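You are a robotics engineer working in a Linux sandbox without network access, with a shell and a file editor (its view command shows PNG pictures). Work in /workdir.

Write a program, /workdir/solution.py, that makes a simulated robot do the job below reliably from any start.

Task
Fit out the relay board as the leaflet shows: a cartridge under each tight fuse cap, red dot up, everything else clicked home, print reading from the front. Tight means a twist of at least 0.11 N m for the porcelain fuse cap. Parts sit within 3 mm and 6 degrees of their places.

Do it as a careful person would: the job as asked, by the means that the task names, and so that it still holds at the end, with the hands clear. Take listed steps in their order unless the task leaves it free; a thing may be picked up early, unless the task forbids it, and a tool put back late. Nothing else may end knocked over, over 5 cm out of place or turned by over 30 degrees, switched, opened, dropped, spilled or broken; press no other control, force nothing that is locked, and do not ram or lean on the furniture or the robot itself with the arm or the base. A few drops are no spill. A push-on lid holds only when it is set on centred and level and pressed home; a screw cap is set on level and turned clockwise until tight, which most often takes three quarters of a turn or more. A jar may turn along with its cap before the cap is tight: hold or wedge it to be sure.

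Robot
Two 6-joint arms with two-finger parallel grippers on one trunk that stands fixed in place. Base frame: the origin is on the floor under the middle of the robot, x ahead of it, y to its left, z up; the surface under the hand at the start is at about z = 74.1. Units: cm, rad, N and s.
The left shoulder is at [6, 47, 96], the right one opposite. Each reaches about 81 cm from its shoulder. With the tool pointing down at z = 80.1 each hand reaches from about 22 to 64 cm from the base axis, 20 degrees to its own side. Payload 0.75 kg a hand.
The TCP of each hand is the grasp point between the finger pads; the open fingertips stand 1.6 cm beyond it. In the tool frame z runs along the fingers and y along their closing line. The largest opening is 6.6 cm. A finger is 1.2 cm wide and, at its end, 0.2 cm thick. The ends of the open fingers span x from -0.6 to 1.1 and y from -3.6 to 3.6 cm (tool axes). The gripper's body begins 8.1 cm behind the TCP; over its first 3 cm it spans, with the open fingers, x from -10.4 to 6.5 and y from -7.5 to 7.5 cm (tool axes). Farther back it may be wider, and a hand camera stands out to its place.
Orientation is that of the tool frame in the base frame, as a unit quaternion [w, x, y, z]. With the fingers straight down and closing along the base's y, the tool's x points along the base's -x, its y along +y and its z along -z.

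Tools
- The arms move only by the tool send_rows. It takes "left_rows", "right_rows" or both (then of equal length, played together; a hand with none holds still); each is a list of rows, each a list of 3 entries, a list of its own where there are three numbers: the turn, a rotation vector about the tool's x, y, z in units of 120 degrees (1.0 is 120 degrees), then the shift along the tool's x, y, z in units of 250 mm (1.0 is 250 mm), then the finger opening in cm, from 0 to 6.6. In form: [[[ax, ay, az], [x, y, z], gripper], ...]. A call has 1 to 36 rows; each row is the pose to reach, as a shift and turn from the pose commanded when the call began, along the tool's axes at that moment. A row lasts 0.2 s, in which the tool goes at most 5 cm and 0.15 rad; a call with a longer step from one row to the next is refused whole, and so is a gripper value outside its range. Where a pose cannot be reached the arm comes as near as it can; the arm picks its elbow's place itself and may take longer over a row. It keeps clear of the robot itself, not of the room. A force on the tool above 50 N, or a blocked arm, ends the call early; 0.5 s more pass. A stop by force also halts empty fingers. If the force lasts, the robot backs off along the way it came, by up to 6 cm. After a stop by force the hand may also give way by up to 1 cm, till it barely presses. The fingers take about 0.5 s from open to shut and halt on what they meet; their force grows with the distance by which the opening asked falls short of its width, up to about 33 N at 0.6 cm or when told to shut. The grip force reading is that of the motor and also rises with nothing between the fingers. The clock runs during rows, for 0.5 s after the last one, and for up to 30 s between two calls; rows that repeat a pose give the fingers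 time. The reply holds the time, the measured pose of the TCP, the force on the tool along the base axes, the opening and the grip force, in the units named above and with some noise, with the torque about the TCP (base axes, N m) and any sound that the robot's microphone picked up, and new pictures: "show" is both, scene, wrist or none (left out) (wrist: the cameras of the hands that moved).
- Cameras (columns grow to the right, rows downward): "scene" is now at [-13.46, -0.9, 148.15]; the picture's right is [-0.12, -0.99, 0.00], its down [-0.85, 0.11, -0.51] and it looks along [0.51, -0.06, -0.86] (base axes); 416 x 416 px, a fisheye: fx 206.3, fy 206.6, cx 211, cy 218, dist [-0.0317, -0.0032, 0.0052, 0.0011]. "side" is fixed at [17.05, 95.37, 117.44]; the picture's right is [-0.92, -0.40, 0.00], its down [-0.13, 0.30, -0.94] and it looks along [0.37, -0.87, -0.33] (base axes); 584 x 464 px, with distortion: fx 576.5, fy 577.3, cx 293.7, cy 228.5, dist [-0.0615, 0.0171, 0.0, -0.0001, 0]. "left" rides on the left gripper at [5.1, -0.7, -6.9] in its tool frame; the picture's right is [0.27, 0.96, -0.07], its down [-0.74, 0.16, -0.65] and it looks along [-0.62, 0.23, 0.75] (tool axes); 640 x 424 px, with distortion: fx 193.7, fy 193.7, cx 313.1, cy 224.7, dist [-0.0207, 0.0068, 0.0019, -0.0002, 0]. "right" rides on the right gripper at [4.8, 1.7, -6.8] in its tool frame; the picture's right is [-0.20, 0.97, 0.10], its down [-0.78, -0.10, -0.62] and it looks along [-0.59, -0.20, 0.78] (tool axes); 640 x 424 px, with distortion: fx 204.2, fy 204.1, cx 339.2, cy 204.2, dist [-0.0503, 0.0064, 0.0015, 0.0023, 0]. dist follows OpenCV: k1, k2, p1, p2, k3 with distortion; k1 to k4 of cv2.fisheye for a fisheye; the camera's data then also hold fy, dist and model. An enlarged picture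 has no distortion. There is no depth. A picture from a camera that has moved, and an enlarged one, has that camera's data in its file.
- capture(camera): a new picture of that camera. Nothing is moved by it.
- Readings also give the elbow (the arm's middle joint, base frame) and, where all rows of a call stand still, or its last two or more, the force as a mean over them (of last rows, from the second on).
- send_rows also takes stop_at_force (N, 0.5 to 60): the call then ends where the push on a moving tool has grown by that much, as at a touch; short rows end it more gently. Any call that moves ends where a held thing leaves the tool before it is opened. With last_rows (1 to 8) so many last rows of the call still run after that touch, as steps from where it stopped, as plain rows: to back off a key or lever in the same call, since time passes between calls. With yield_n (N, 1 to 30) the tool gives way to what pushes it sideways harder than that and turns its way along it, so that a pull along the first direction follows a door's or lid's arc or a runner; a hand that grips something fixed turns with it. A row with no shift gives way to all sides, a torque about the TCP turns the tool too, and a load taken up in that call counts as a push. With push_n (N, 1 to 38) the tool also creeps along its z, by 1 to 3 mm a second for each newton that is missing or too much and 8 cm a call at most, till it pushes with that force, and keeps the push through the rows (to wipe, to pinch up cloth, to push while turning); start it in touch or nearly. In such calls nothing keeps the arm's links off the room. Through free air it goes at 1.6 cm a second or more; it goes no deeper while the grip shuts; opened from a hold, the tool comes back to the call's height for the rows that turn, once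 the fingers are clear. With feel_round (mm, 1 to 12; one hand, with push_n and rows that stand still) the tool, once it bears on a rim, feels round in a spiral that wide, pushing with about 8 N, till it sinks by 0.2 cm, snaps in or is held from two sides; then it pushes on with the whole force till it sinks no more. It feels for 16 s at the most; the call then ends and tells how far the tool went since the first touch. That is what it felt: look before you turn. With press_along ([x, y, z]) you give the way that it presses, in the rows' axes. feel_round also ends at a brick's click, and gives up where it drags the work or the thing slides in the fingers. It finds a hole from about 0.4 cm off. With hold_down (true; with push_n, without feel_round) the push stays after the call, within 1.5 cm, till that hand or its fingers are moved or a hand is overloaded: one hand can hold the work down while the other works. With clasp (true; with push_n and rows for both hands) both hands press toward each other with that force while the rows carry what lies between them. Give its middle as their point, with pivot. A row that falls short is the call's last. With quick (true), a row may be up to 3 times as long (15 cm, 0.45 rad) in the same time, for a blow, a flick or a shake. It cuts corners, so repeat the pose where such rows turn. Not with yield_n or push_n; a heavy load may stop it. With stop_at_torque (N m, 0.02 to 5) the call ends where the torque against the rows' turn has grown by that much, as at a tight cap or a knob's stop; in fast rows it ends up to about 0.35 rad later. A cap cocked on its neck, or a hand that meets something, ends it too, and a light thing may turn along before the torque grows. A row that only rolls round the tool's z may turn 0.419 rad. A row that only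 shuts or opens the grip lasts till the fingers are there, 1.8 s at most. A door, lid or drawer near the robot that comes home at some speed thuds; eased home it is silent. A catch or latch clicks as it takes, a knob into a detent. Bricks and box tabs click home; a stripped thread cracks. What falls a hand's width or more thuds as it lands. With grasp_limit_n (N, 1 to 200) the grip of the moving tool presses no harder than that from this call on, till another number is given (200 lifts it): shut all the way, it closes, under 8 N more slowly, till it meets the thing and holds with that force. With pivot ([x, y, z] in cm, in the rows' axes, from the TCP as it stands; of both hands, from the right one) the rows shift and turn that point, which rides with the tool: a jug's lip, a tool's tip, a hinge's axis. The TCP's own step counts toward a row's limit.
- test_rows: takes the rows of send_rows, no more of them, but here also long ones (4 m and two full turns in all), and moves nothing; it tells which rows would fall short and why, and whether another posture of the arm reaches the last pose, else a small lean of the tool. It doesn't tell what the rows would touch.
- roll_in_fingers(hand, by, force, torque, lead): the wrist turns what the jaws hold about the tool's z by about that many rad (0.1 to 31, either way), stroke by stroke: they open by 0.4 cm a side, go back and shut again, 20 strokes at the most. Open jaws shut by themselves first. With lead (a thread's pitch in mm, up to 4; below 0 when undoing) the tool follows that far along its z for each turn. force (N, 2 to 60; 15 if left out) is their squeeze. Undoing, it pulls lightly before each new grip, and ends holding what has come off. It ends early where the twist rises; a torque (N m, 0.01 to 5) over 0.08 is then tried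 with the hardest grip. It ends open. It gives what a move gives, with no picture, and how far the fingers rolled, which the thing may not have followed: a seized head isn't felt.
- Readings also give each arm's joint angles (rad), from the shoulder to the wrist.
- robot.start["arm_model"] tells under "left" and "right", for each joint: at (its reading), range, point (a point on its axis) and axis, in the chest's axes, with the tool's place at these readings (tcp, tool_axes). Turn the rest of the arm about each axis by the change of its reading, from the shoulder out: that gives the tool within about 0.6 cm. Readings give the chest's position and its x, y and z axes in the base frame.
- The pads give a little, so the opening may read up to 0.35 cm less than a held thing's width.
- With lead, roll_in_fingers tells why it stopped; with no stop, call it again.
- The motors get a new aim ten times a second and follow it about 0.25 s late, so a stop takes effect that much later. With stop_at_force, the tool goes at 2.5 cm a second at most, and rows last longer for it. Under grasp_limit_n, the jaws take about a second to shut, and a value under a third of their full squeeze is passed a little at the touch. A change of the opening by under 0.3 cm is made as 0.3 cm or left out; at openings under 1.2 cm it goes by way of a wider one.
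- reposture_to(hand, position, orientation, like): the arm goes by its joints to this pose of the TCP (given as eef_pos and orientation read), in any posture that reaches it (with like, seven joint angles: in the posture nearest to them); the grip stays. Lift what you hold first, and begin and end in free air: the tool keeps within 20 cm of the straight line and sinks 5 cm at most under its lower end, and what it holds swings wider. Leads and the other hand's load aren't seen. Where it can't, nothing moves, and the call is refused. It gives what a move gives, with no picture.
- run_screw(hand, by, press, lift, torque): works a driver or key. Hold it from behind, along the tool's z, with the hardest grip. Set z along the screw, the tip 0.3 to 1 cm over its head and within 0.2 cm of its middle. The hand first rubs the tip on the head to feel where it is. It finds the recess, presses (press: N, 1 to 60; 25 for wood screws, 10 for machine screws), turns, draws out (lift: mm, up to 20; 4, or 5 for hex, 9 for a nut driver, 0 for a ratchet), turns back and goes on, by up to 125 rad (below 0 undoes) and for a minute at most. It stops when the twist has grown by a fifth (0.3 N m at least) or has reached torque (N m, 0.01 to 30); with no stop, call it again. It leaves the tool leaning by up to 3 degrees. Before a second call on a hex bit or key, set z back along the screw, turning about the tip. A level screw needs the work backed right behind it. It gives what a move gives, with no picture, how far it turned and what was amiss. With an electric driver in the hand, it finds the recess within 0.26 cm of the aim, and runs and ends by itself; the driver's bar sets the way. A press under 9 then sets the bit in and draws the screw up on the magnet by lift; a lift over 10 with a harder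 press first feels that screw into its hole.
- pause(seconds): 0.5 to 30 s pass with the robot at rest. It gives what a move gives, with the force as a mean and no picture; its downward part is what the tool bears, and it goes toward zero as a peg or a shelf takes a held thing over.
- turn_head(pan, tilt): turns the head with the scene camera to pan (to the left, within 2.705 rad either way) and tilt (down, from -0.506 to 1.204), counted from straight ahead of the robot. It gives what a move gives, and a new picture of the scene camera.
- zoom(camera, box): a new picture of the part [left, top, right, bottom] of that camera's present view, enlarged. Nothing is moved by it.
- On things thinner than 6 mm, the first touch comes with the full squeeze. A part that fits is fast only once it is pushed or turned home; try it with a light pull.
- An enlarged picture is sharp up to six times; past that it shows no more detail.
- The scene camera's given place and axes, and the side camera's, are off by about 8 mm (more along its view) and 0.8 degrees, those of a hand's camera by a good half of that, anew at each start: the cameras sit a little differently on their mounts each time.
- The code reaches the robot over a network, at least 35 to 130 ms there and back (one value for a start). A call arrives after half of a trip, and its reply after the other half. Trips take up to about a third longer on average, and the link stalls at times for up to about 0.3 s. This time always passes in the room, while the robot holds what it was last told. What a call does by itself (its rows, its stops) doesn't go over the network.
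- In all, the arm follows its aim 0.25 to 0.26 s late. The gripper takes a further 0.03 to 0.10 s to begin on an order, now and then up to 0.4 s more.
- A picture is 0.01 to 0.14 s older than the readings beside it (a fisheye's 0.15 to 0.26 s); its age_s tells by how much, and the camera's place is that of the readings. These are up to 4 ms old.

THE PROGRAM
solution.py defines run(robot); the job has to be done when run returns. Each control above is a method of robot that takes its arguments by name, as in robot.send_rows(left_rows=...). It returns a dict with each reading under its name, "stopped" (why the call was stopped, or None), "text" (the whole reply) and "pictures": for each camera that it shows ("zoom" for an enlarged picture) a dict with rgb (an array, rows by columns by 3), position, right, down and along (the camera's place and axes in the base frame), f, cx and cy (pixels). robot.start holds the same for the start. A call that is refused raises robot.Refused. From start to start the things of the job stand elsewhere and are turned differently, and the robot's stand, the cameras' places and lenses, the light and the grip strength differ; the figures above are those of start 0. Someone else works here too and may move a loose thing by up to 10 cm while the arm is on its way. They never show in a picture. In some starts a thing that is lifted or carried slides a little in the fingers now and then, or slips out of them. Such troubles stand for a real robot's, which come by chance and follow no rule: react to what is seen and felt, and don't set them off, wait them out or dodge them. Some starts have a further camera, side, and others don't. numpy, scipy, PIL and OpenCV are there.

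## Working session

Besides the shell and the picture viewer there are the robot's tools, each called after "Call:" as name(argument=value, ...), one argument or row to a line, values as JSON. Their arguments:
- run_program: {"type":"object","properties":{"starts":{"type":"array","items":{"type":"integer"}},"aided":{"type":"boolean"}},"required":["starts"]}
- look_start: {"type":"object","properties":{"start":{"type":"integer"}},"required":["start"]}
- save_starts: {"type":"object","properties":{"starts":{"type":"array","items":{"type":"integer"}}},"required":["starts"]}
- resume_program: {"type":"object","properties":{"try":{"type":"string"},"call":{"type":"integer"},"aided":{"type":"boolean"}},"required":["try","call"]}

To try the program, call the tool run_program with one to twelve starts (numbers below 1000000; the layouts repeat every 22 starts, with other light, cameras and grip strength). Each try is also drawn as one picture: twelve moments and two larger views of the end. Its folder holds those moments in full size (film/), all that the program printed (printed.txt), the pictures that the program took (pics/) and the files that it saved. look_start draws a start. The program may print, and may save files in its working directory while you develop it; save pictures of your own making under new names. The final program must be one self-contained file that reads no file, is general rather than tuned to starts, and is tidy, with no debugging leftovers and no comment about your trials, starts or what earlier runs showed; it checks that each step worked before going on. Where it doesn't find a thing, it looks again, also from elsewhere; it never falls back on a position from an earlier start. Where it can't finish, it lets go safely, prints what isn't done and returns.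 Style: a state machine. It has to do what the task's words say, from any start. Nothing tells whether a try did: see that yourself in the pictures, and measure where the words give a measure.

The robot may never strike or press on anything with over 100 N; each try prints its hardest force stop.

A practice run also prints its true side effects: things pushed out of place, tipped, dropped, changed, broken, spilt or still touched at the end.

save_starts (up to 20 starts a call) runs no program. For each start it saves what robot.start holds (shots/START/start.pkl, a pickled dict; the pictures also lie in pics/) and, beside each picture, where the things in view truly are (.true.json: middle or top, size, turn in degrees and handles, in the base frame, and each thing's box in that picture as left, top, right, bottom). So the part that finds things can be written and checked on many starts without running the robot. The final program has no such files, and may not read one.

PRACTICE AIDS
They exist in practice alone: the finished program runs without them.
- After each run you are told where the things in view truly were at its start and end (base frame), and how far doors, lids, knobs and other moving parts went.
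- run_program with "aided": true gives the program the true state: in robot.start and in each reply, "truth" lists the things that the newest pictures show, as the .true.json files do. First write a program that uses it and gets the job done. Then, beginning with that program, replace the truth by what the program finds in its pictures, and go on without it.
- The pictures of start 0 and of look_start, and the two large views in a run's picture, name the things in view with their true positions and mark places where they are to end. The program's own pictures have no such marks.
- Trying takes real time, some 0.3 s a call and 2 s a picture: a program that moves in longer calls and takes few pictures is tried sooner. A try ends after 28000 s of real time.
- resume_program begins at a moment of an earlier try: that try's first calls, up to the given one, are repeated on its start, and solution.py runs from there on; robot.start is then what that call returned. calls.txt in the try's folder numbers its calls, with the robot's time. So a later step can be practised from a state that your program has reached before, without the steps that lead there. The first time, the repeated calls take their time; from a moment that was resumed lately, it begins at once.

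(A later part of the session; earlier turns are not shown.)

View /workdir/tmp/m.png

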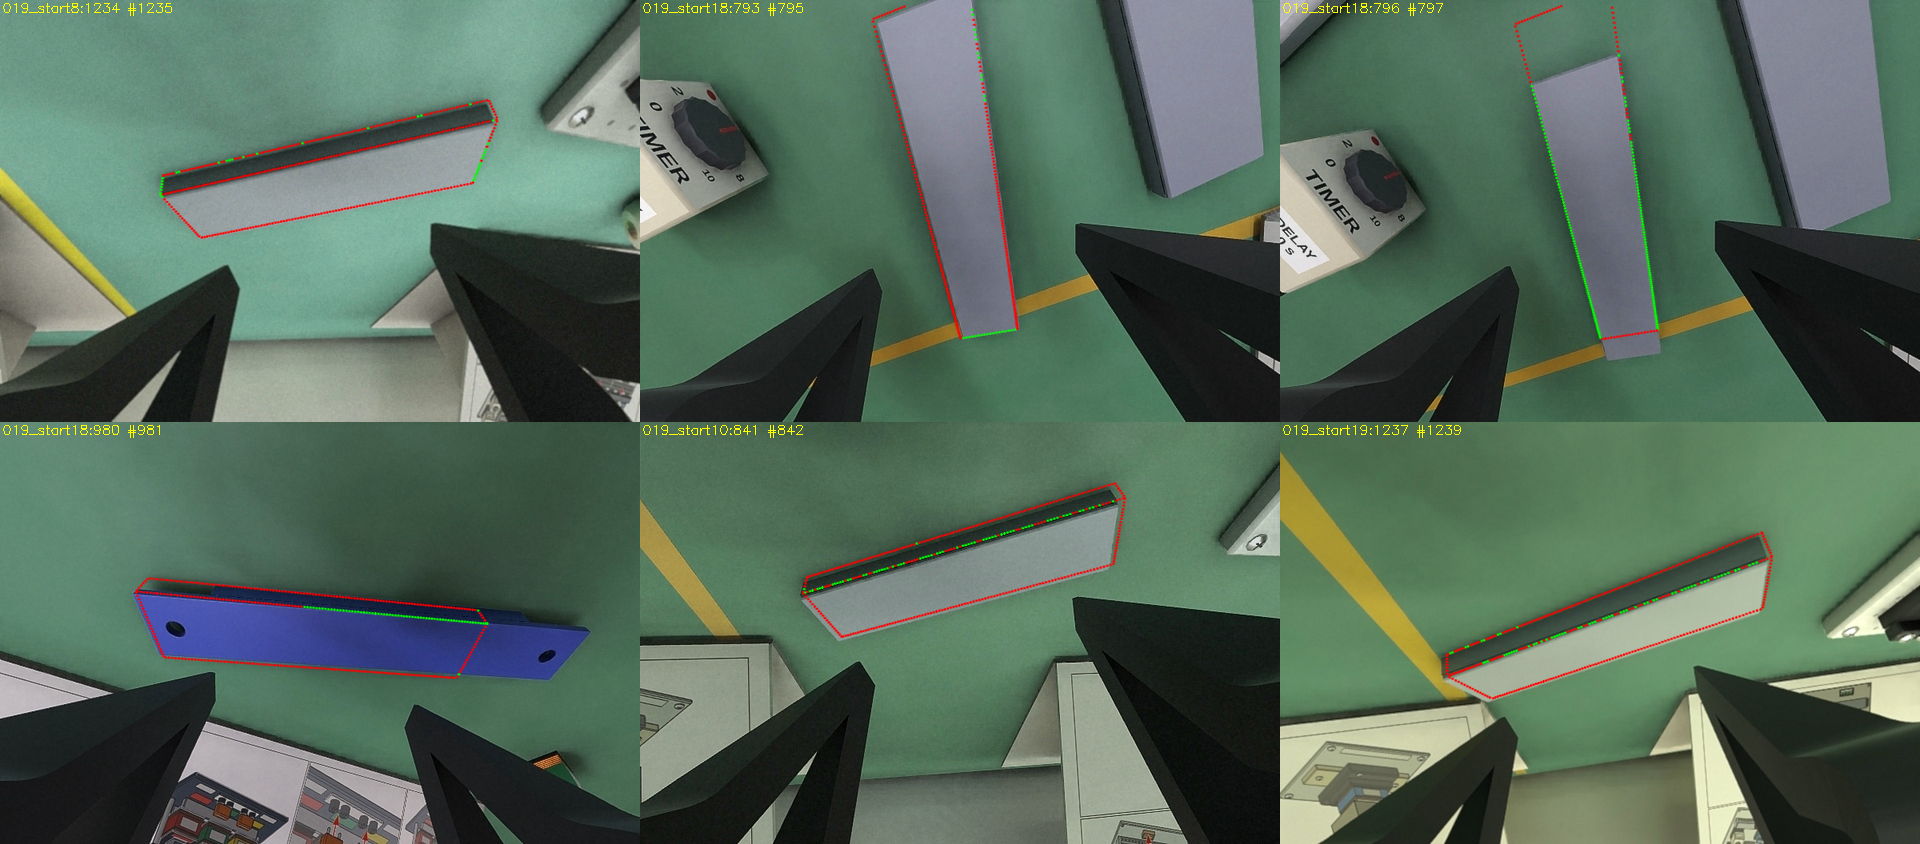

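```bash
cd /workdir && dev/lg.sh 019_start20 1270 1306 120 | tail -14; dev/lg.sh 019_start20 1360 1374 120 | tail -9; dev/lg.sh 019_start14 1270 1300 120 | grep -vE "board|seen" | tail -16; grep -E "^ *(1303|1304|1305)\b" runs/019_start20/calls.txt | cut -c1-250; grep -c . runs/019_start20/calls.txt
```

```text
 hold [0.4 0.4 0.2 0.1 -0.1 0.1] 0.63 0.62 w 5.04 5.03
 board [-0.6 0.5 -0.4 0.0 -0.1 -0.1] 0.73
#1297 insert
#1299 press
 push 8 h 0.16 [-0.26 0.63 0.34 0.19 0.04 -0. ] F [ 2.74 2.48 14.09]
 #1301 send_rows: heard: snap
 push 15 h 0.09 [-0.16 1.19 0.66 -0.01 0.05 0.08] F [ 3.59 2.67 18.34]
 push 22 h 0.10 [-0.18 1.41 -0.09 0.02 0.08 0.14] F [ 5. 2.43 24.21]
 push 3 h 0.07 [ 0.07 0.78 0.33 -0.04 -0.17 0.19] F [-1.95 -1.7 8.07]
#1303 release
 #1305 send_rows: heard: pop | stopped in row 4 (right hand): the force on the tool passed its limit at 51 N (the readin
SETBACK stopped in row 4 (right hand): the force on the tool passed its limit at 51 N (the readings are from after the s
#1305 recover
 #1306 send_rows: heard: snap
 #1370 send_rows: heard: snap
 push 15 h -0.01 [ 0.34 0.28 1.31 -0.25 -0. 0.19] F [ 7.19 3.03 19.97]
 push 22 h 0.01 [ 0.25 0.18 -0.21 -0.36 0.09 0.15] F [ 5.22 3.25 23.8 ]
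 push 3 h -0.02 [ 0.08 -0.07 0.3 -0.27 -0.04 0.22] F [-2.28 -0.16 6.95]
#1372 release
 #1374 send_rows: stopped in row 5 (right hand): the force on the tool passed its limit at 50 N (the readings are from a
SETBACK stopped in row 5 (right hand): the force on the tool passed its limit at 50 N (the readings are from after the s
#1374 recover
 #1376 send_rows: heard: pop
#1274 inspect orange terminal block fit left cost 1.49 tilt 15 [33.52 31.9 ]
#1276 inspect orange terminal block fit left cost 1.47 tilt 15 [32.53 31.52]
#1278 take
#1290 carry
 hold [-0.0 -0.2 -0.2 -0.2 0.1 -0.3] 0.83 0.81 w 2.92 3.04
#1292 align
 bring 1.70 at 1.50 [ 0.24 -0.42] F [ 0.7 -0.5 0.9]
 hold [0.1 -0.2 -0.2 -0.2 0.0 -0.1] 0.84 0.86 w 2.92 3.04
#1295 insert
 #1297 send_rows: heard: snap
#1297 press
 push 8 h -0.05 [-0.28 0.16 0.92 0. 0.11 0.15] F [ 1.35 -3.13 14.4 ]
 push 3 h -0.06 [-0.33 0.26 0.02 0.04 0.03 0.06] F [ 0.46 -1.19 11.12]
#1299 release
 #1301 send_rows: stopped in row 6 (left hand): the force on the tool passed its limit at 50 N (the readings are from af
SETBACK stopped in row 6 (left hand): the force on the tool passed its limit at 50 N (the readings are from after the st
1303 1745.9 s send_rows
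1304 1747.1 s send_rows
1305 1748.5 s send_rows
2088
```

```bash
cd /workdir && cat > tmp/x.py <<'E'
def _r(s):
    a=s.arm;ims=[]
    def L(t):
        log(t,a.width,a.opening,a.force,v6(inv(T)@a.tool),s.robot.last.get(a.name+'_finger_force'));ims.append(a.look(a.tool[:3,3],5).rgb)
    T=a.tool;L('before')
    a.grip(s.move.grasp.width+.8);L('open')
    for d in(.5,1,1.5,2.5):
        try: a.move(T@shift(z=-d),free=False)
        except Setback as e: log(e)
        L(d)
    cv2.imwrite('o.png',np.vstack([np.hstack(ims[:3]),np.hstack(ims[3:])])[...,::-1])
Job.release=_r
E
python dev/build.py dev/dbg.py tmp/x.py 019_start14:1299
```

```text
(no output)
```

Call:
resume_program(
  try="019_start14",
  call=1299,
)

```text
start 14: the program ran to its end; ended at 2015 s after 14 calls; force stops 0; side effects: the hand isn't clear of rb terminal1; picture: runs/024_start14/film.png
truly, at the start (base frame, cm): fuse cartridge middle [57.3, 25.2, 77.2], turned -82.0 degrees; fuse cartridge middle [55.7, 33.8, 77.2], turned -107.0 degrees; fuse cartridge middle [51.7, 43.4, 77.2], turned -57.0 degrees; porcelain fuse cap middle [62.0, 27.5, 76.7], turned -70.0 degrees; porcelain fuse cap middle [66.3, 34.3, 76.7], turned -74.0 degrees; porcelain fuse cap middle [71.9, 39.0, 76.7], turned 23.0 degrees; blue plug-in relay middle [33.5, 16.1, 76.7], turned -83.0 degrees; orange plug-in relay middle [34.8, 28.8, 76.7], turned -113.0 degrees; orange plug-in relay middle [47.2, 26.1, 76.7], turned -110.0 degrees; blue plug-in relay middle [40.7, 29.7, 76.7], turned -72.0 degrees; plug-in timer middle [32.9, -8.1, 78.0], turned -104.0 degrees; plug-in timer middle [40.3, -14.4, 78.0], turned -105.0 degrees; auxiliary contact block middle [49.2, -13.2, 76.5], turned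 -104.0 degrees; green terminal block middle [46.9, 34.5, 76.2], turned -46.0 degrees; orange terminal block middle [29.1, 35.4, 76.2], turned -53.0 degrees; duct cover middle [56.7, -19.0, 75.3], turned -103.0 degrees
truly, at the end (base frame, cm): fuse cartridge middle [58.7, 13.0, 79.2], turned -108.0 degrees; fuse cartridge middle [58.8, 7.0, 79.2], turned -166.0 degrees; fuse cartridge middle [58.7, 19.0, 79.2], turned -103.0 degrees; porcelain fuse cap middle [58.7, 19.0, 80.2], turned 15.0 degrees; porcelain fuse cap middle [58.8, 13.0, 80.2], turned -5.0 degrees; porcelain fuse cap middle [71.9, 39.0, 76.7], turned 23.0 degrees; blue plug-in relay middle [50.2, 19.0, 78.9], turned -90.0 degrees; orange plug-in relay middle [50.3, 8.2, 78.9], turned -90.0 degrees; orange plug-in relay middle [50.3, 13.6, 78.9], turned -90.0 degrees; blue plug-in relay middle [50.3, 2.8, 78.9], turned -90.0 degrees; plug-in timer middle [58.8, -6.5, 80.3], turned -90.0 degrees; plug-in timer middle [50.3, -6.5, 80.2], turned -90.0 degrees; auxiliary contact block middle [58.8, 0.5, 83.9], turned -92.0 degrees; green terminal block middle [40.2, 13.9, 77.8], turned -90.0 degrees; orange terminal block middle [40.2, -1.0, 77.8], turned -90.0 degrees; duct cover middle [44.2, 13.5, 78.4], turned 90.0 degrees
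[ WARN:0@1236.528] global loadsave.cpp:1063 imwrite_ Unsupported depth image for selected encoder is fallbacked to CV_8U.
```

```bash
cd /workdir && cat runs/024_start14/log.txt | cut -c1-150; sed -n 1298,1303p runs/019_start14/calls.txt
```

```text
   #1 capture: taken
   #2 capture: taken
#1302 t2008 r1229 _r
before 2.92 0.00 [ 0.46 -1.19 11.12] [0.0 0.0 0.0 0.0 0.0 0.0] 32.50
open 3.82 3.84 [ 0.   -0.22  2.74] [3.7 1.5 5.1 -0.3 0.8 0.1] 0.10
0.50 3.92 3.84 [  6.8 -11.4  -8.4] [3.9 2.3 4.8 -0.5 0.6 0.0] 2.90
1 3.82 3.84 [ 3.1 -3.1 -3.3] [-0.2 1.8 -7.1 -0.3 0.1 -0.0] 0.10
1.50 3.82 3.84 [-0.1 -0.6 -1.9] [0.6 1.4 -12.8 -0.3 0.2 -0.1] 0.00
2.50 3.82 3.84 [ 4.4 -5.9 -1.9] [-0.2 1.5 -23.9 0.1 0.0 -0.2] 0.00
1298 2005.1 s send_rows
1299 2006.7 s send_rows
1300 2007.9 s send_rows
1301 2009.6 s send_rows
1302 2010.8 s send_rows
1303 2012.6 s send_rows
```

```bash
cd /workdir && dev/lg.sh 019_start19 285 335 110 | grep -vE "board|seen" | tail -14; echo; dev/lg.sh 019_start15 195 246 150 | grep -vE "board|seen" | tail -12;  echo; dev/lg.sh 019_start10 470 520 110 | grep -vE "board|seen|hold"| head -30; echo;  dev/lg.sh 019_start10 810 822 110 | grep -vE "board|seen|hold"
```

```text
#290 verify
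 VERDICT fuse cap ok [-0.09 -0.06 0.22 -0.26 -0.11 -0.02] 0.74 True
#293 inspect fuse cap fit left cost 3.63 tilt 25 [62.37 38.95]
#295 take
#301 carry
 hold [0.5 0.2 0.2 0.0 -0.3 -0.0] 0.61 0.63 w 3.44 3.49
#303 align
 bring 5.38 at 5.56 [-0.02 0. ] F [ 0.9 -0.9 -1.8]
 hold [0.0 0.2 0.1 0.0 -0.1 -0.0] 0.60 0.60 w 3.44 3.49
#316 insert
 bring 2.15 at 2.16 [-0.31 -1.19] F [-0.4 0.4 1.2]
#328 screw
 push 3 h 1.19 [-0.44 -0.43 0.59 -0.05 0.22 -0.16] F [ 1.83 -1.16 9.45]
SETBACK the fuse cap is not in the fingers

#242 release
 #243 send_rows: left hand out of reach, approached as far as the arm can: row 1 (row 1: the arm can't take that pose from this posture; short by 0.0 
SETBACK the arm fell short
#243 recover
#246 survey
 missing [('fuse cap', 1)]

#480 insert
#482 press
 push 8 h 0.30 [-2.2 0.48 0.02 -0.86 -0.14 1.03] F [ 3.74 2.49 12.27]
 push 15 h 0.27 [-1.68 0.6 0.31 -1.29 -0.34 1.25] F [ 6.96 5.29 19.83]
 push 22 h 0.25 [-1.43 0.66 0.2 -1.49 -0.43 1.58] F [ 7. 6.31 27.58]
 push 29 h 0.21 [-1.3 0.71 0.38 -1.39 -0.32 1.69] F [12.07 10.86 31.97]
 push 36 h 0.22 [-1.24 0.76 -0.01 -1.29 -0.26 1.64] F [12.7 12.12 37.7 ]
 push 3 h 0.20 [-1.23 0.72 0.16 -1.13 -0.72 1.77] F [-2.56 -2.24 7.04]
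#488 release
#490 verify
 VERDICT contact block BAD [ 0.39 -0.03 1.56 0.13 -0.24 0.41] 0.60 False
#493 inspect contact block fit right cost 2.31 tilt 45 [58.06 -1.37]
#495 take
#505 press
 push 8 h 0.06 [-0.11 1.02 1.06 0.17 0.21 -0.42] F [8.87 7.02 7.78]
 push 15 h 0.03 [-0.25 0.8 0.29 0.15 0.26 -0.25] F [ 7.38 5.89 18.2 ]
 #508 send_rows: heard: snap
 push 22 h -0.04 [-0.71 0.74 0.69 0.25 0.38 -0.51] F [16.1 14.61 19.82]
 push 29 h -0.07 [-1.17 0.44 0.3 0.05 0.56 -0.44] F [12.17 10.28 34.69]
 push 3 h -0.07 [-0.72 0.45 0.03 0.07 0.27 -0.5 ] F [5.28 5.36 3.89]
#510 release
#512 verify
 VERDICT contact block ok [0.19 0.04 0.32 0.14 0.03 0.11] 0.62 True
#515 inspect timer fit right cost 2.60 tilt 40 [ 32.56 -21.97]
#517 take
SETBACK the hand does not get to its place

#811 insert
#813 press
 push 8 h 0.42 [-0.86 1.13 -0.18 -0.12 -0.3 0.21] F [ 3.15 2.33 14.51]
 push 15 h 0.41 [-0.79 1.04 0.1 -0.07 -0.2 0.15] F [ 3.91 4.54 20.28]
 push 22 h 0.41 [-0.69 1.07 0.02 0.01 -0.23 0.13] F [ 1.23 3.05 24.29]
 push 29 h 0.42 [-0.65 1.01 -0.03 -0.22 -0.29 0.22] F [ 5.01 5.62 36.71]
 push 36 h 0.40 [-0.36 0.92 0.2 -0.22 -0.21 0.15] F [ 6.43 8.45 38.05]
 push 3 h 0.37 [-0.8 0.83 0.24 0.16 -0.58 -0.01] F [ -8.83 -10.02 11.1 ]
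#819 release
#821 verify
 VERDICT duct cover BAD [-0.01 -0.25 -0.21 -0.09 0.04 -0.41] 0.67 False
```

```bash
cd /workdir && grep -h "out of reach" runs/019_*/log.txt | cut -c1-330 | head -3; dev/lg.sh 019_start15 130 242 150 | grep -vE "board|seen" | tail -7; dev/lg.sh 019_start10 787 812 110; sed -n 327,338p runs/019_start19/calls.txt | tr '\n' ';'; dev/lg.sh 019_start19 329 420 100 | grep -E "^#" | head -4
```

```text
   #243 send_rows: left hand out of reach, approached as far as the arm can: row 1 (row 1: the arm can't take that pose from this posture; short by 0.0 cm and 0.052 rad)
 bring 2.04 at 1.84 [ 0.6 -0.58] F [ 2.62 -2.07 -1.72]
#179 screw
 push 3 h 0.98 [-0.4 -0.17 0.89 0.09 -0.1 -0.13] F [ 2.92 -1.75 3.83]
 TWIST [0.08 0.08 0.06 0.07 0.06 0.07 0.08 0.03 0.06 0.07 0.06] [0. 0.54 0.63] 1170.00 0.98
#242 release
 #243 send_rows: left hand out of reach, approached as far as the arm can: row 1 (row 1: the arm can't take that pose from this posture; short by 0.0 
SETBACK the arm fell short
#787 inspect duct cover fit right cost 7.31 tilt 40 [ 58.66 -26.67]
 seen 1.82 [-3.3 -0.4 0.0 -0.0 -0.0 -0.1]
#789 take
#802 carry
 hold [0.2 0.1 0.3 -0.1 -0.2 -0.0] 0.51 0.60 w 2.77 2.86
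#804 align
 bring 2.04 at 1.96 [0.02 0.2 ] F [-2.6 -1.8 0.7]
 hold [-1.8 -0.5 0.3 -0.1 0.1 0.3] 0.49 0.65 w 2.77 2.86
 board [-0.4 0.4 -0.2 0.1 0.1 0.1] 0.77
#811 insert
327 526.9 s send_rows;328 528.1 s send_rows;329 529.8 s send_rows;330 531.0 s send_rows;331 535.5 s send_rows;332 536.9 s send_rows;333 541.4 s send_rows;334 543.4 s send_rows;335 547.9 s send_rows;336 549.3 s send_rows;337 553.7 s send_rows;338 554.7 s send_rows;#388 recover
#390 survey
#401 inspect fuse cap fit left cost 3.63 tilt 25 [62.9 32.28]
#403 take
```

```bash
cd /workdir && python tmp/v1.py 3 019_start10:809 019_start10:823 019_start10:824 >/dev/null; grep -h -B6 "VERDICT duct" runs/019_*/log.txt | grep -E "push 3 |VERD" | sed -E 's/ +/ /g; s/VERDICT duct cover//; s/\[.*F.*//; s/push 3//' | paste - - | cut -c1-90; python - <<'E'
import sys;sys.path.insert(0,'dev')
from lib import *
S,j=job_at('019_start15',242);print(j.arm.joints,j.arm.aim,j.arm.angles)
print([x['range'] for x in j.robot.start['arm_model']['left']['joints']] if 'joints' in j.robot.start['arm_model']['left'] else j.robot.start['arm_model']['left'])
print([x['range'] for x in j.robot.start['arm_model']['right']['joints']])
E
```

```text
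  h 0.37 	  BAD 
  h -0.02 	  ok [ 0. 0.08 0.17 -0.04 0.31 0.15] 0.96 True
  h -0.09 	  ok [ 0.09 -0.08 -0.29 0.09 -0.12 -0.21] 0.87 True
  h 0.01 	  ok [ 0.04 -0.12 -0.07 0.03 -0.04 0.12] 0.95 True
  h -0.01 	  ok [ 0.05 -0.1 -0.3 -0.09 -0.19 -0.23] 0.92 True
  h 0.00 	  ok [-0.09 0.01 0.27 0.21 0.29 0.23] 0.95 True
  h -0.14 	  ok [ 0.06 -0.04 -0.33 0.04 0.04 -0.31] 0.89 True
  h -0.00 	  ok [-0.11 0.13 0.22 -0.03 0.21 0.19] 0.87 True
  h 0.01 	  ok [ 0.06 -0.12 -0.31 0.07 -0.02 0.22] 0.89 True
  h -0.03 	  ok [ 0.23 0.44 -1.37 -0.58 -0.52 -0.13] 0.69 True
  h -0.07 	  ok [-0.04 -0.15 0.11 0.07 0.07 -0.08] 0.90 True
  h -0.04 	  ok [-0.18 0.25 -0.64 -0.44 -0.6 -0.2 ] 0.74 True
  h -0.05 	  ok [ 0.05 0.12 -0.17 -0.15 0.01 -0.02] 0.69 True
  h -0.00 	  ok [ 0.02 -0.17 -0.38 0.05 -0.33 -0.01] 0.99 True
  h 0.01 	  ok [ 0.05 0.09 0.04 -0.02 0.2 0.1 ] 0.92 True
  h 0.72 	  BAD 
  h 0.57 	  BAD 
  h -0.07 	  ok [ 0.13 -0.05 0.26 0.29 0.27 0.17] 0.90 True
  h -0.05 	  ok [-0.06 0.04 -0.79 -0.25 -0.28 -0.03] 0.88 True
  h -0.08 	  ok [0.07 0.03 0.31 0.12 0.34 0.51] 0.89 True
  h -0.80 	  ok [-0.05 -0.12 -1.53 0.05 0.16 -0.28] 0.18 True
  h -0.08 	  ok [ 0. 0.16 -0.37 0.17 -0.14 -0.14] 0.93 True
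[-0.45  0.95  0.97 -0.51  0.95  1.08] [-0.45  0.94  0.95 -0.51  0.96  1.14] [0.454, 0.951, 0.0, 0.97, 0.508, 0.948, -1.082]
{'at': [0.46269, 0.02147, 0.0, 1.41354, -0.00017, 1.72386, 0.46147], 'range': [[-3.05433, 3.05433], [-1.81514, 1.22173], [0.0, 0.0], [0.03491, 3.10669], [-3.05433, 3.05433], [-1.8326, 2.19911], [-3.05433, 3.05433]], 'point': [[6.0, 47.0, -4.8], [6.0, 47.0, 0.0], [6.0, 47.0, 0.0], [11.91, 44.05, 29.86], [29.64, 35.21, 32.57], [38.5, 30.78, 33.92], [38.34, 30.87, 23.45]], 'axis': [[0.0, 0.0, -1.0], [0.4464, 0.8948, 0.0], [0.0, 0.0, 0.0], [0.4464, 0.8948, 0.0], [-0.8866, 0.4423, -0.1353], [0.4464, 0.8948, 0.0002], [0.0154, -0.0079, 0.9999]], 'slides': [False, False, False, False, False, False, False], 'tcp': [38.2, 30.94, 13.95], 'tool_axes': [[-0.9999, 0.0005, 0.0146], [0.0006, 1.0, 0.0079], [-0.0146, 0.0079, -0.9999]]}Traceback (most recent call last):
  File "<stdin>", line 5, in <module>
KeyError: 'joints'
```

View /workdir/tmp/m.png

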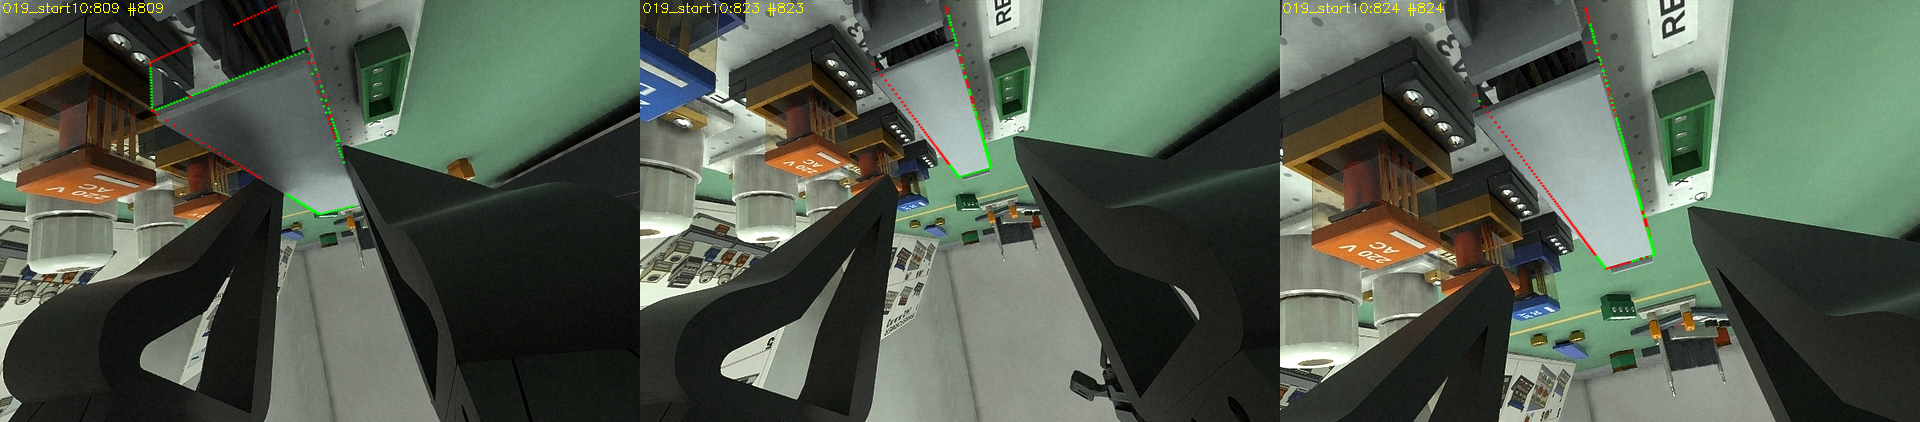

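```bash
cd /workdir && cp -r src tmp/src_019 && python - <<'E'
import sys;sys.path.insert(0,'dev')
from ed import *
# ---- shapes
ed('b','''"""Skins a stack of rings and closes the last one; `at` is an x, y offset or a pose."""''','''"""Skins a stack of rings and closes its ends; `at` is an x, y offset or a pose."""''')
ed('b','''        self.colours.append(colours[-1])
''','''        self.colours.append(colours[-1])
        if len(rings) > 1:
            self.faces.append(list(range(first, first + count))[::-1])
            self.colours.append(colours[0])
''')
ed('b','''    def finish(self, scale=1.0):''','''    def level(self, place):
        """The base's axes at the shape's middle, in the shape's own axes."""
        return inv(place) @ pose(apply(place, self.middle))

    def spun(self, place, yaw):
        """A pose of the shape, turned about the vertical through its middle."""
        return place @ self.level(place) @ turn(z=yaw) @ inv(self.level(place))

    def finish(self, scale=1.0):''')
edfun('c','cap_shape','''
def cap_shape():
    shape = Shape()
    thread, body, skirt, top = _(1.335), _(1.68), _(1.54), _(4.134)
    porcelain = [(thread, skirt), (body, skirt), (body, 3.25), (1.61, 3.45), (_(1.59), 3.72), (_(1.52), 3.93),
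                 (_(1.38), 4.07), (1.18, top)]
    shape.loft([disc(*ring) for ring in [(thread, _(0.066)), *porcelain, (_(0.654), top), (_(0.471), top)]],
               [BRASS] + [WHITE] * len(porcelain) + [BRASS, (85, 70, 60)])
    return shape
''')
# ---- vision
ed('d','def likeness_map(view, shape, place, ignore=None):','def likeness_map(view, shape, place, ignore, backdrop):')
ed('d','drawing = Drawing(fine, [(shape, place)])','drawing = Drawing(fine, [(shape, place), *backdrop])')
ed('d','''    weight /= weight.sum()
    drawn -= (drawn * weight[..., None]).sum((0, 1))
    valid = np.ones(view.rgb.shape[:2], np.float32) if ignore is None else 1 - ignore.astype(np.float32)
    real = (view.rgb - view.mat_colour) @ OPPONENT.T * valid[..., None]
''','''    weight /= max(weight.sum(), 1)
    colour, valid = (drawn * weight[..., None]).sum((0, 1)), 1 - ignore.astype(np.float32)
    drawn, real = drawn - colour, (view.rgb @ OPPONENT.T - colour) * valid[..., None]
''')
ed('d','''    return shared / np.sqrt(np.maximum(product, 1.0)) * np.minimum(seen / 0.6, 1)
''','''    off_colour = np.maximum(norm(tint(colour + mean(real) / seen[..., None]) - tint(colour), axis=2) - 0.3, 0)
    return (shared / np.sqrt(np.maximum(product, 1.0)) - 1.5 * off_colour) * np.minimum(seen / 0.6, 1)
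''')
ed('d','''def likeness_map(''','''def tint(colour):
    return colour[..., 1:] / (colour[..., :1] + 20)


def likeness_map(''')
ed('d','"""Searches `reach` cm around a pose, in its own x-y plane: (score, pose) of the best matches."""','"""Searches `reach` cm around a pose, at its height: (score, pose) of the best matches."""')
ed('d','''    maps = np.array([likeness_map(near, shape, place @ turn(z=yaw), ignore) for yaw in yaws])
    moves = near.onto(grid, middle, place[:3, 2]) - middle
    scores = np.where(norm(moves, axis=2) <= reach, maps.max(0), -1)
''','''    places = [shape.spun(place, yaw) for yaw in yaws]
    maps = np.array([likeness_map(near, shape, turned, ignore, others if reach < 0.5 else ()) for turned in places])
    moves = near.onto(grid, middle) - middle
    scores = np.where(norm(moves, axis=2) <= reach, maps.max(0), -9)
''')
ed('d','''shift(*moves[at]) @ place @ turn(z=yaws[maps[:, at[0], at[1]].argmax()])))
        scores[norm(moves - moves[at], axis=2) < 2.0] = -1''','''shift(*moves[at]) @ places[maps[:, at[0], at[1]].argmax()]))
        scores[norm(moves - moves[at], axis=2) < 2.0] = -9''')
edfun('d','onto','''
    def onto(self, pixels, point):
        """Where the rays of these pixels reach the height of a point."""
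        rays = self.rays(pixels) @ self.camera[:3, :3].T
        return self.camera[:3, 3] + rays * (point[2] - self.camera[2, 3]) / np.minimum(rays[..., 2:], -1e-3)
''')
edfun('f','recognise','''
def recognise(view, kind, place, reach, others):
    """Looks for a part near a pose, at any turn about the vertical: the score (up to 2) and pose of the best match."""
    shape, is_lying = kind.shape, abs(place[2, 2]) < 0.9
    density = min(view.focal / norm((place - view.camera)[:3, 3]), 45 / shape.radius)
    yaws = np.arange(0, 360, 15) * DEG if is_lying else kind.yaws(7.5 if kind.is_slender else 15)
    doubt = spread((0.5, 0.5, 0.01), (0.1, 0.1, 10 if len(yaws) > 1 else 0.1), shape.level(place))

    def match(guess, reaches):
        near = view.towards(apply(guess, shape.middle), density, shape.radius + 1.5)
        fit, share = fit_edges([near], shape, guess, guess, doubt, others, reaches)
        return share + locate(view, shape, fit, 0.3, [0], others, density)[0][0], fit

    sectors = np.array_split(yaws - yaws[len(yaws) // 2], 4 if yaws[-1] > np.pi else 1)
    matches = [match(locate(view, shape, place, reach, sector, others, 0.6 * density)[0][1], (4, 2)) for sector in sectors]
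    return max(match(place, (8, 4, 2)), *matches, key=lambda match: match[0])
''')
E
cat tmp/s4.py; ls runs | grep -E "^01[789]" | tr '\n' ' '
```

```text
"""offline survey + whole plan for runs"""
import sys;sys.path.insert(0,'dev')
from lib import *
for a in sys.argv[1:]:
    run=a if '_' in a else '017_start'+a
    S=module('h');d=[d for d in snaps(run,S) if hasattr(d,'tiles')][0]
    S,j=job_at(run,d.n);b=j.bench;V=[S.View(cv2.imdecode(v[0],1),*v[1:]) for v in d.tiles];b.parts=[] if os.environ.get('NEW') else b.parts;b.first_map=None;t=time.time();lo=[];hi=[]
    for leads in(8,30):
        for k in b.kinds:
            if b.missing(k):
                f=b.find_parts(V,k,leads)
                lo+=[(round(s,2),k.name) for s,P in f if any(p.place is P for p in b.parts)]
                hi+=[(round(s,2),k.name) for s,P in f if all(np.linalg.norm((p.place-P)[:3,3])>2 for p in b.parts if p.kind is k)]
    b.map_clutter(S.from_above(V,b.table))
    print(run,'%.0fs'%(time.time()-t),'missing',[k.name for k in b.kinds if b.missing(k)],'true',*[f'{x} {n}' for x,n in sorted(lo)[:2]],'false',*[f'{x} {n}' for x,n in sorted(hi)[-2:]]);t=time.time();out=[]
    for k,seat in j.open_seats():
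        for i in range(5):
            ms=[S.plan_move(b,j.arms,p,seat) for p in b.parts if p.kind is k and not p.seat]
            if not ms: break
            m=min(ms,key=lambda m:m.cost);out.append('%s%s%.1f'%(k.name.split()[-1][:3]+':' if i==0 else '',m.purpose[0],m.cost));m.part.place=m.goal if m.purpose!='drag' else S.shift(*(m.goal@m.grasp.pose-m.part.place@m.grasp.pose)[:2,3])@m.part.place
            if m.purpose=='drag': out.append('(%.1f,t%.0f)'%(m.grasp.pose[0,3],180-S.lean_of(m.grasp.pose)/S.DEG))
            if m.purpose=='fit': m.part.seat=seat;break
    print('   %.0fs'%(time.time()-t),*out,flush=True)
017_start1 017_start12 017_start2 017_start3 017_start4 017_start5 017_start6 017_start9 018_start12 018_start2 018_start6 019_start10 019_start11 019_start13 019_start14 019_start15 019_start16 019_start17 019_start18 019_start19 019_start20 019_start7 019_start8 
```

```bash
cd /workdir && sed -i 's/^    for k,seat in j.open_seats():/    if os.environ.get("NOPLAN"): sys.stdout.flush();continue\n    for k,seat in j.open_seats():/' tmp/s4.py && (NEW=1 NOPLAN=1 python tmp/s4.py 1 2 3 4 5 6 9 12 019_start7 019_start8 > tmp/o1.txt 2>&1 &  NEW=1 NOPLAN=1 python tmp/s4.py 019_start{10,11,13,14,15,16,17,18,19,20} > tmp/o2.txt 2>&1; wait); cat tmp/o1.txt tmp/o2.txt | sed 's/ terminal block/T/g; s/fuse //g; s/missing \[\] //' | cut -c1-150
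```

```text
017_start1 48s true 1.4 contact block 1.46 cartridge false 1.06 duct cover 1.06 orange relay
017_start2 37s true 1.46 contact block 1.55 duct cover false 1.08 orange relay 1.16 orange relay
017_start3 42s true 1.26 cartridge 1.47 blue relay false 1.09 orange relay 1.1 duct cover
017_start4 58s true 1.47 cartridge 1.52 cartridge false 1.05 duct cover 1.06 duct cover
017_start5 56s true 1.51 blue relay 1.53 orange relay false 1.12 orange relay 1.14 orange relay
017_start6 45s missing ['cartridge'] true 1.29 cartridge 1.44 orangeT false 1.14 cartridge 1.14 cartridge
017_start9 44s true 1.47 cartridge 1.5 contact block false 1.07 duct cover 1.08 duct cover
017_start12 48s true 1.39 cartridge 1.47 orangeT false 1.05 greenT 1.06 duct cover
019_start7 44s true 1.54 contact block 1.55 blue relay false 1.04 greenT 1.09 orange relay
019_start8 56s true 1.39 cartridge 1.44 blue relay false 1.15 orange relay 1.2 orange relay
019_start10 46s true 1.52 cartridge 1.56 cartridge false 1.08 duct cover 1.11 orange relay
019_start11 55s true 1.32 cartridge 1.4 cartridge false 1.15 cartridge 1.29 duct cover
019_start13 38s true 1.51 contact block 1.53 blue relay false 1.09 orange relay 1.24 duct cover
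019_start14 41s true 1.41 cartridge 1.42 contact block false 1.04 orange relay 1.07 orange relay
019_start15 41s true 1.33 cartridge 1.51 blue relay false 1.09 duct cover 1.12 duct cover
019_start16 40s true 1.57 cartridge 1.58 blue relay false 1.09 duct cover 1.1 orange relay
019_start17 41s true 1.37 cartridge 1.48 contact block false 1.18 duct cover 1.2 orange relay
019_start18 64s true 1.54 cartridge 1.55 blue relay false 1.12 duct cover 1.16 duct cover
019_start19 55s true 1.41 cartridge 1.43 cartridge false 1.03 greenT 1.15 orange relay
019_start20 44s true 1.46 cartridge 1.54 blue relay false 1.14 orange relay 1.16 orange relay
```

```bash
cd /workdir && cat > tmp/i1.py <<'E'
"""offline re-run of inspect scores"""
import sys;sys.path.insert(0,'dev')
from lib import *
import collections
S=module('h');R=collections.defaultdict(list)
for run in sys.argv[1:]:
    L=open(f'runs/{run}/log.txt').read().split('\n');st=[(int(l.split()[0][1:]),l.split()[3]) for l in L if l.startswith('#')]
    cnt=collections.Counter()
    for d in snaps(run,S):
        if hasattr(d,'view') and [s for n,s in st if n<d.n][-1]=='inspect':
            b=bench_of(d,S);p=b.parts[d.cur];cnt[p.kind]+=1
            if cnt[p.kind]>4 and not (run.endswith('18') and d.n in(795,797,799,981,983,1000)): continue
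            s,P=S.recognise(d.get(),p.kind,p.place,2,[(S.fingers_shape(d.width),d.tool),*b.scene(p)])
            R[p.kind.name].append((round(s,2),run[9:]+':%d'%d.n,round(S.norm((P-p.place)[:3,3]),1)))
for k,v in R.items(): v.sort();print(k,len(v),'med',v[len(v)//2][0],*['%.2f@%s(%.1f)'%x for x in v[:7]])
print([x for x in R['duct cover'] if x[1][:4]=='18:7'])
E
python tmp/i1.py 019_start{7,8,10,11,13,14,15,16,17,18,19,20}
```

```text
fuse cartridge 38 med 1.72 1.32@11:54(0.1) 1.43@8:54(0.2) 1.48@20:110(0.2) 1.50@16:54(0.6) 1.51@8:102(0.1) 1.53@7:54(0.2) 1.57@13:166(0.2)
fuse cap 37 med 1.73 0.65@19:455(1.5) 1.56@16:409(0.5) 1.58@11:316(0.1) 1.59@10:358(0.2) 1.59@15:316(0.2) 1.62@17:408(0.2) 1.64@15:259(0.1)
contact block 24 med 1.5 0.79@11:552(2.1) 1.45@20:1321(0.2) 1.46@10:453(0.4) 1.47@11:565(0.1) 1.47@17:531(0.1) 1.48@10:495(0.1) 1.48@15:474(0.3)
timer 32 med 1.75 1.45@19:949(0.3) 1.50@20:1390(0.2) 1.58@15:546(0.2) 1.61@16:613(0.1) 1.62@7:677(0.3) 1.63@15:552(0.1) 1.64@11:605(0.1)
blue relay 25 med 1.57 1.41@15:627(0.1) 1.41@17:698(0.1) 1.48@15:653(0.2) 1.48@19:1037(0.1) 1.48@8:1044(0.5) 1.49@10:663(0.1) 1.50@13:1032(0.1)
orange relay 26 med 1.7 -0.64@14:992(0.0) 0.39@15:734(2.2) 1.64@11:740(0.1) 1.64@18:748(0.1) 1.65@13:1116(0.0) 1.65@16:818(0.2) 1.66@13:1074(0.1)
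duct cover 50 med 1.77 0.64@20:1902(0.4) 0.76@20:1858(0.2) 0.80@20:1856(1.3) 0.82@10:827(1.2) 0.86@18:981(1.6) 0.89@18:983(1.8) 1.04@18:1000(2.1)
green terminal block 14 med 1.7 1.02@19:1505(2.0) 1.56@10:1184(0.2) 1.58@15:906(0.1) 1.61@11:890(0.1) 1.63@16:952(0.2) 1.66@17:1076(0.1) 1.69@14:1221(0.2)
orange terminal block 18 med 1.72 1.63@19:1539(0.1) 1.64@10:1219(0.2) 1.64@20:2042(0.2) 1.65@14:1317(1.0) 1.67@7:1071(0.1) 1.67@8:1491(0.2) 1.68@13:1314(0.1)
[(np.float64(1.77), '18:795', np.float64(0.1)), (np.float64(1.77), '18:799', np.float64(0.0)), (np.float64(1.79), '18:797', np.float64(1.8))]
```

```bash
cd /workdir && python tmp/v1.py 3 019_start20:1856 019_start20:1902 019_start19:1505 019_start20:1830 019_start20:1852 019_start15:896 >/dev/null; dev/lg.sh 019_start20 1825 1856 110 | grep -vE "board|seen" | tail -19; dev/lg.sh 019_start15 885 903 110 | grep -vE "board|seen" | tail -14
```

```text
#1831 carry
 hold [-0.1 -0.2 0.6 0.1 0.2 -0.4] 0.60 0.71 w 3.17 3.24
#1833 align
 bring 2.22 at 2.07 [ 0.39 -0.24] F [-1.1 -1.6 0.9]
 hold [-0.0 0.2 0.1 -0.1 -0.0 0.0] 0.62 0.65 w 3.17 3.24
#1839 insert
 push 5 h 1.20 [ 0.88 -0.31 1.87 0.04 0.5 -0.5 ] F [2.67 4.1 8.58]
#1842 press
 push 8 h 0.75 [-0.26 -0.87 -0.2 -0.44 -0.16 0.16] F [ 4.16 6.24 13. ]
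 push 15 h 0.76 [-0.3 -0.66 -0.12 -0.45 -0.04 0.14] F [ 6.02 7.95 18.86]
 push 22 h 0.76 [-0.3 -0.66 -0.01 -0.44 0.04 0.05] F [ 3.7 5.67 25.37]
 push 29 h 0.77 [-0.31 -0.46 -0.1 -0.44 0.04 0.08] F [ 7.89 10.3 30.7 ]
 push 36 h 0.77 [-0.43 -0.47 -0.01 -0.49 0.08 0.12] F [ 5.67 7.5 42.08]
 push 3 h 0.72 [-0.18 -1.13 0.57 -0.12 -0.59 0.12] F [-3.91 -4.28 9.06]
#1848 release
#1850 verify
 VERDICT duct cover BAD [ 0. 0.38 4.06 -0.1 0.05 0.96] 0.22 False
#1853 inspect duct cover fit left cost 0.04 tilt 10 [45.55 8.17]
#1856 inspect duct cover fit left cost 0.15 tilt 10 [45.34 6.92]
#892 press
 push 8 h 0.07 [ 0.04 -1.16 1.6 -0.2 0.33 -0.39] F [ 5.75 7.23 13.12]
 push 15 h 0.07 [ 0. -1.07 0. -0.23 0.45 -0.36] F [ 4.05 5.96 17.43]
 push 22 h 0.04 [-0.12 -0.96 0.29 -0.18 0.54 -0.32] F [ 5.78 8.37 25.41]
 push 29 h 0.02 [-0.25 -1.07 0.21 -0.25 0.66 -0.29] F [ 7.3 10.14 37.12]
 #897 send_rows: heard: snap
 push 36 h -0.00 [-0.57 -0.52 0.26 -0.05 0.91 -0.49] F [ 5.88 8.58 44.26]
 #898 send_rows: heard: pop
 push 3 h 0.01 [ 0.21 -1.34 -0.08 -0.11 0.65 -0.49] F [-0.78 0.27 6.74]
#898 release
 #899 send_rows: heard: snap
#900 verify
 VERDICT duct cover ok [ 0.06 -0.12 -0.31 0.07 -0.02 0.22] 0.89 True
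#903 inspect green terminal block fit left cost 1.22 tilt 5 [45.58 45.98]
```

View /workdir/tmp/m.png

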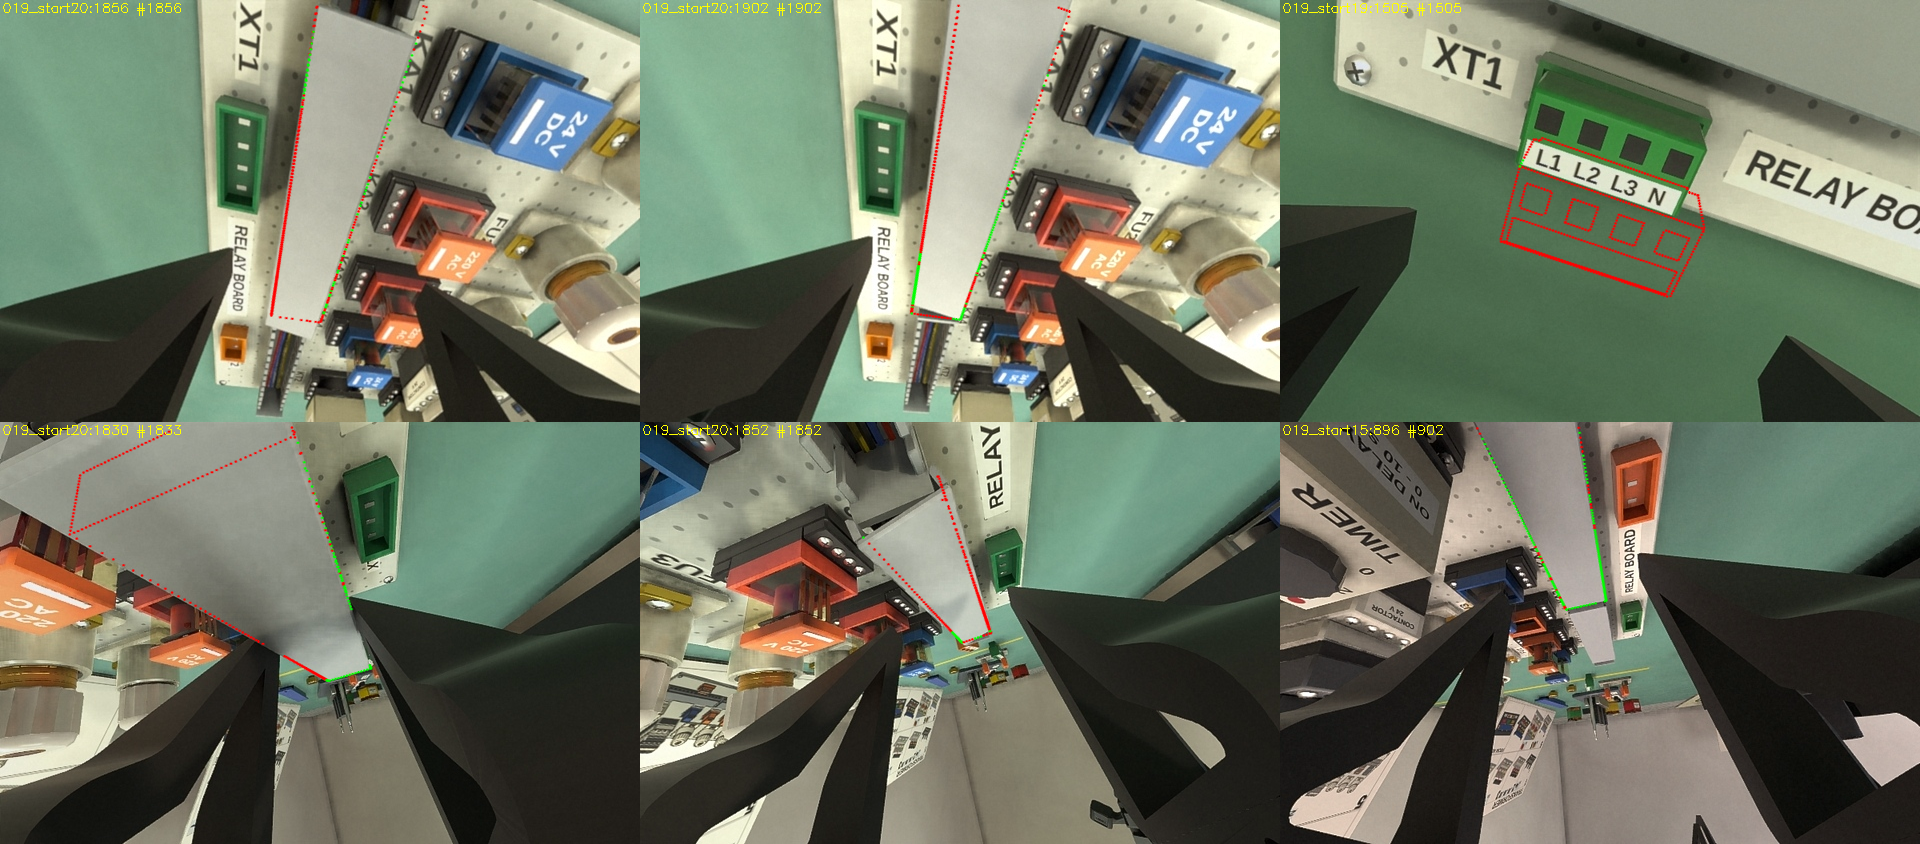

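```bash
cd /workdir && python - <<'E'
import glob,re,collections
R=collections.defaultdict(list)
for d in sorted(glob.glob('runs/01[789]*')):
    txt=open(d+'/log.txt').read()
    for blk in re.split(r'\n(?=#\d+ t\d+ r\d+ inspect)',txt)[1:]:
        if ' press' not in blk: continue
        name=' '.join(blk.split('cost')[0].split()[4:-2]);pre=blk.split(' release')[0]
        m=re.search(r'heard: snap[^\n]*\n(?:  push (\d+))?',pre)
        R[name].append(m.group(1) or '0' if m else 'NO:%s:%s:h%s'%(d[5:].replace('_start','/'),blk.split()[0],re.findall(r'push 3 h (\S+)',pre)[-1:]))
for k,v in R.items(): print(k,dict(collections.Counter(v)))
E
dev/lg.sh 019_start19 1490 1503 110 | tail -6; grep -h "TWIST" runs/019*/log.txt | sed -E 's/.*\] \[/[/; s/ +/ /g' | paste - - - - | cut -c1-170
```

```text
contact block {'8': 4, '22': 5, '15': 5, "NO:019/10:#450:h['0.20']": 1, '0': 1, '3': 1, "NO:019/20:#1319:h['0.00']": 1}
timer {'8': 5, '15': 9, '22': 11, '29': 13, "NO:019/20:#1418:h['0.13']": 1, "NO:019/20:#1452:h['0.04']": 1, "NO:019/20:#1537:h['0.11']": 1, "NO:019/20:#1566:h['0.10']": 1}
blue relay {'22': 10, '29': 17, '36': 1, '8': 1, '15': 2}
orange relay {'29': 13, '22': 11, '36': 2, '15': 3}
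duct cover {'22': 6, "NO:017/1:#868:h['1.23']": 1, '8': 7, '15': 6, "NO:019/10:#787:h['0.37']": 1, '36': 1, '29': 2, "NO:019/20:#1819:h['0.72']": 1, "NO:019/20:#1856:h['0.57']": 1, "NO:019/7:#1005:h['-0.80']": 1}
green terminal block {'8': 5, '22': 5, '29': 1, '15': 3, 'NO:019/19:#1453:h[]': 1}
orange terminal block {'8': 4, '29': 2, '22': 4, '15': 2, '0': 1, "NO:019/14:#1317:h['0.01']": 1, "NO:019/16:#984:h['-0.02']": 1, "NO:019/19:#1537:h['0.15']": 1}
#1490 survey
 missing [('fuse cap', 2)]
#1502 inspect green terminal block fit left cost 0.95 tilt 5 [39.66 17.88]
 seen 0.96 [-6.5 18.6 -0.0 0.0 -0.0 0.3]
[-0.01 -0.02 0.48 0.43] 1360.00 1.10	[0. 0.35 0.37] 1360.00 1.15	[0.21 0.29] 1400.00 1.23	[0.07 0.05 0.44 0.45] 1260.00 1.13
[0.06 0.18 0.36 0.48] 1350.00 1.18	[0.06 0.09 0.44 0.44] 1330.00 1.18	[0.02 0.01 0.42 0.47] 1445.00 1.26	[0.38 0.43] 1440.00 1.29
[0.01 0.38 0.48] 1140.00 1.02	[0.03 0.08 0.5 0.43] 1200.00 0.99	[0. 0.54 0.63] 1170.00 0.98	[0.02 0.01 0.44 0.45] 1045.00 0.90
[0.01 0.02 0.37 0.35] 1120.00 0.90	[-0.01 0.03 0.31 0.27] 1140.00 0.88	[0. 0.02 0. 0.24 0.25] 1365.00 1.12	[0.2 0.22] 1360.00 1.26
[0.01 0.32 0.18 0.19 0.39] 1520.00 1.13	[ 0.02 -0.02 0.56 0.56] 1140.00 1.10	[0.09 0.51 0.57] 1200.00 1.14	[0.17 0.38 0.41] 1190.00 1.13
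[0.03 0.01 0.74 0.5 ] 1035.00 1.03	[0.01 0.61 0.62] 1105.00 1.07	[0.02 0.02 0.14 0.26 0.31] 1375.00 1.30	[0.02 0.12 0.32 0.28] 1425.00 1.34
[0.24 0.3 ] 1155.00 1.15			
```

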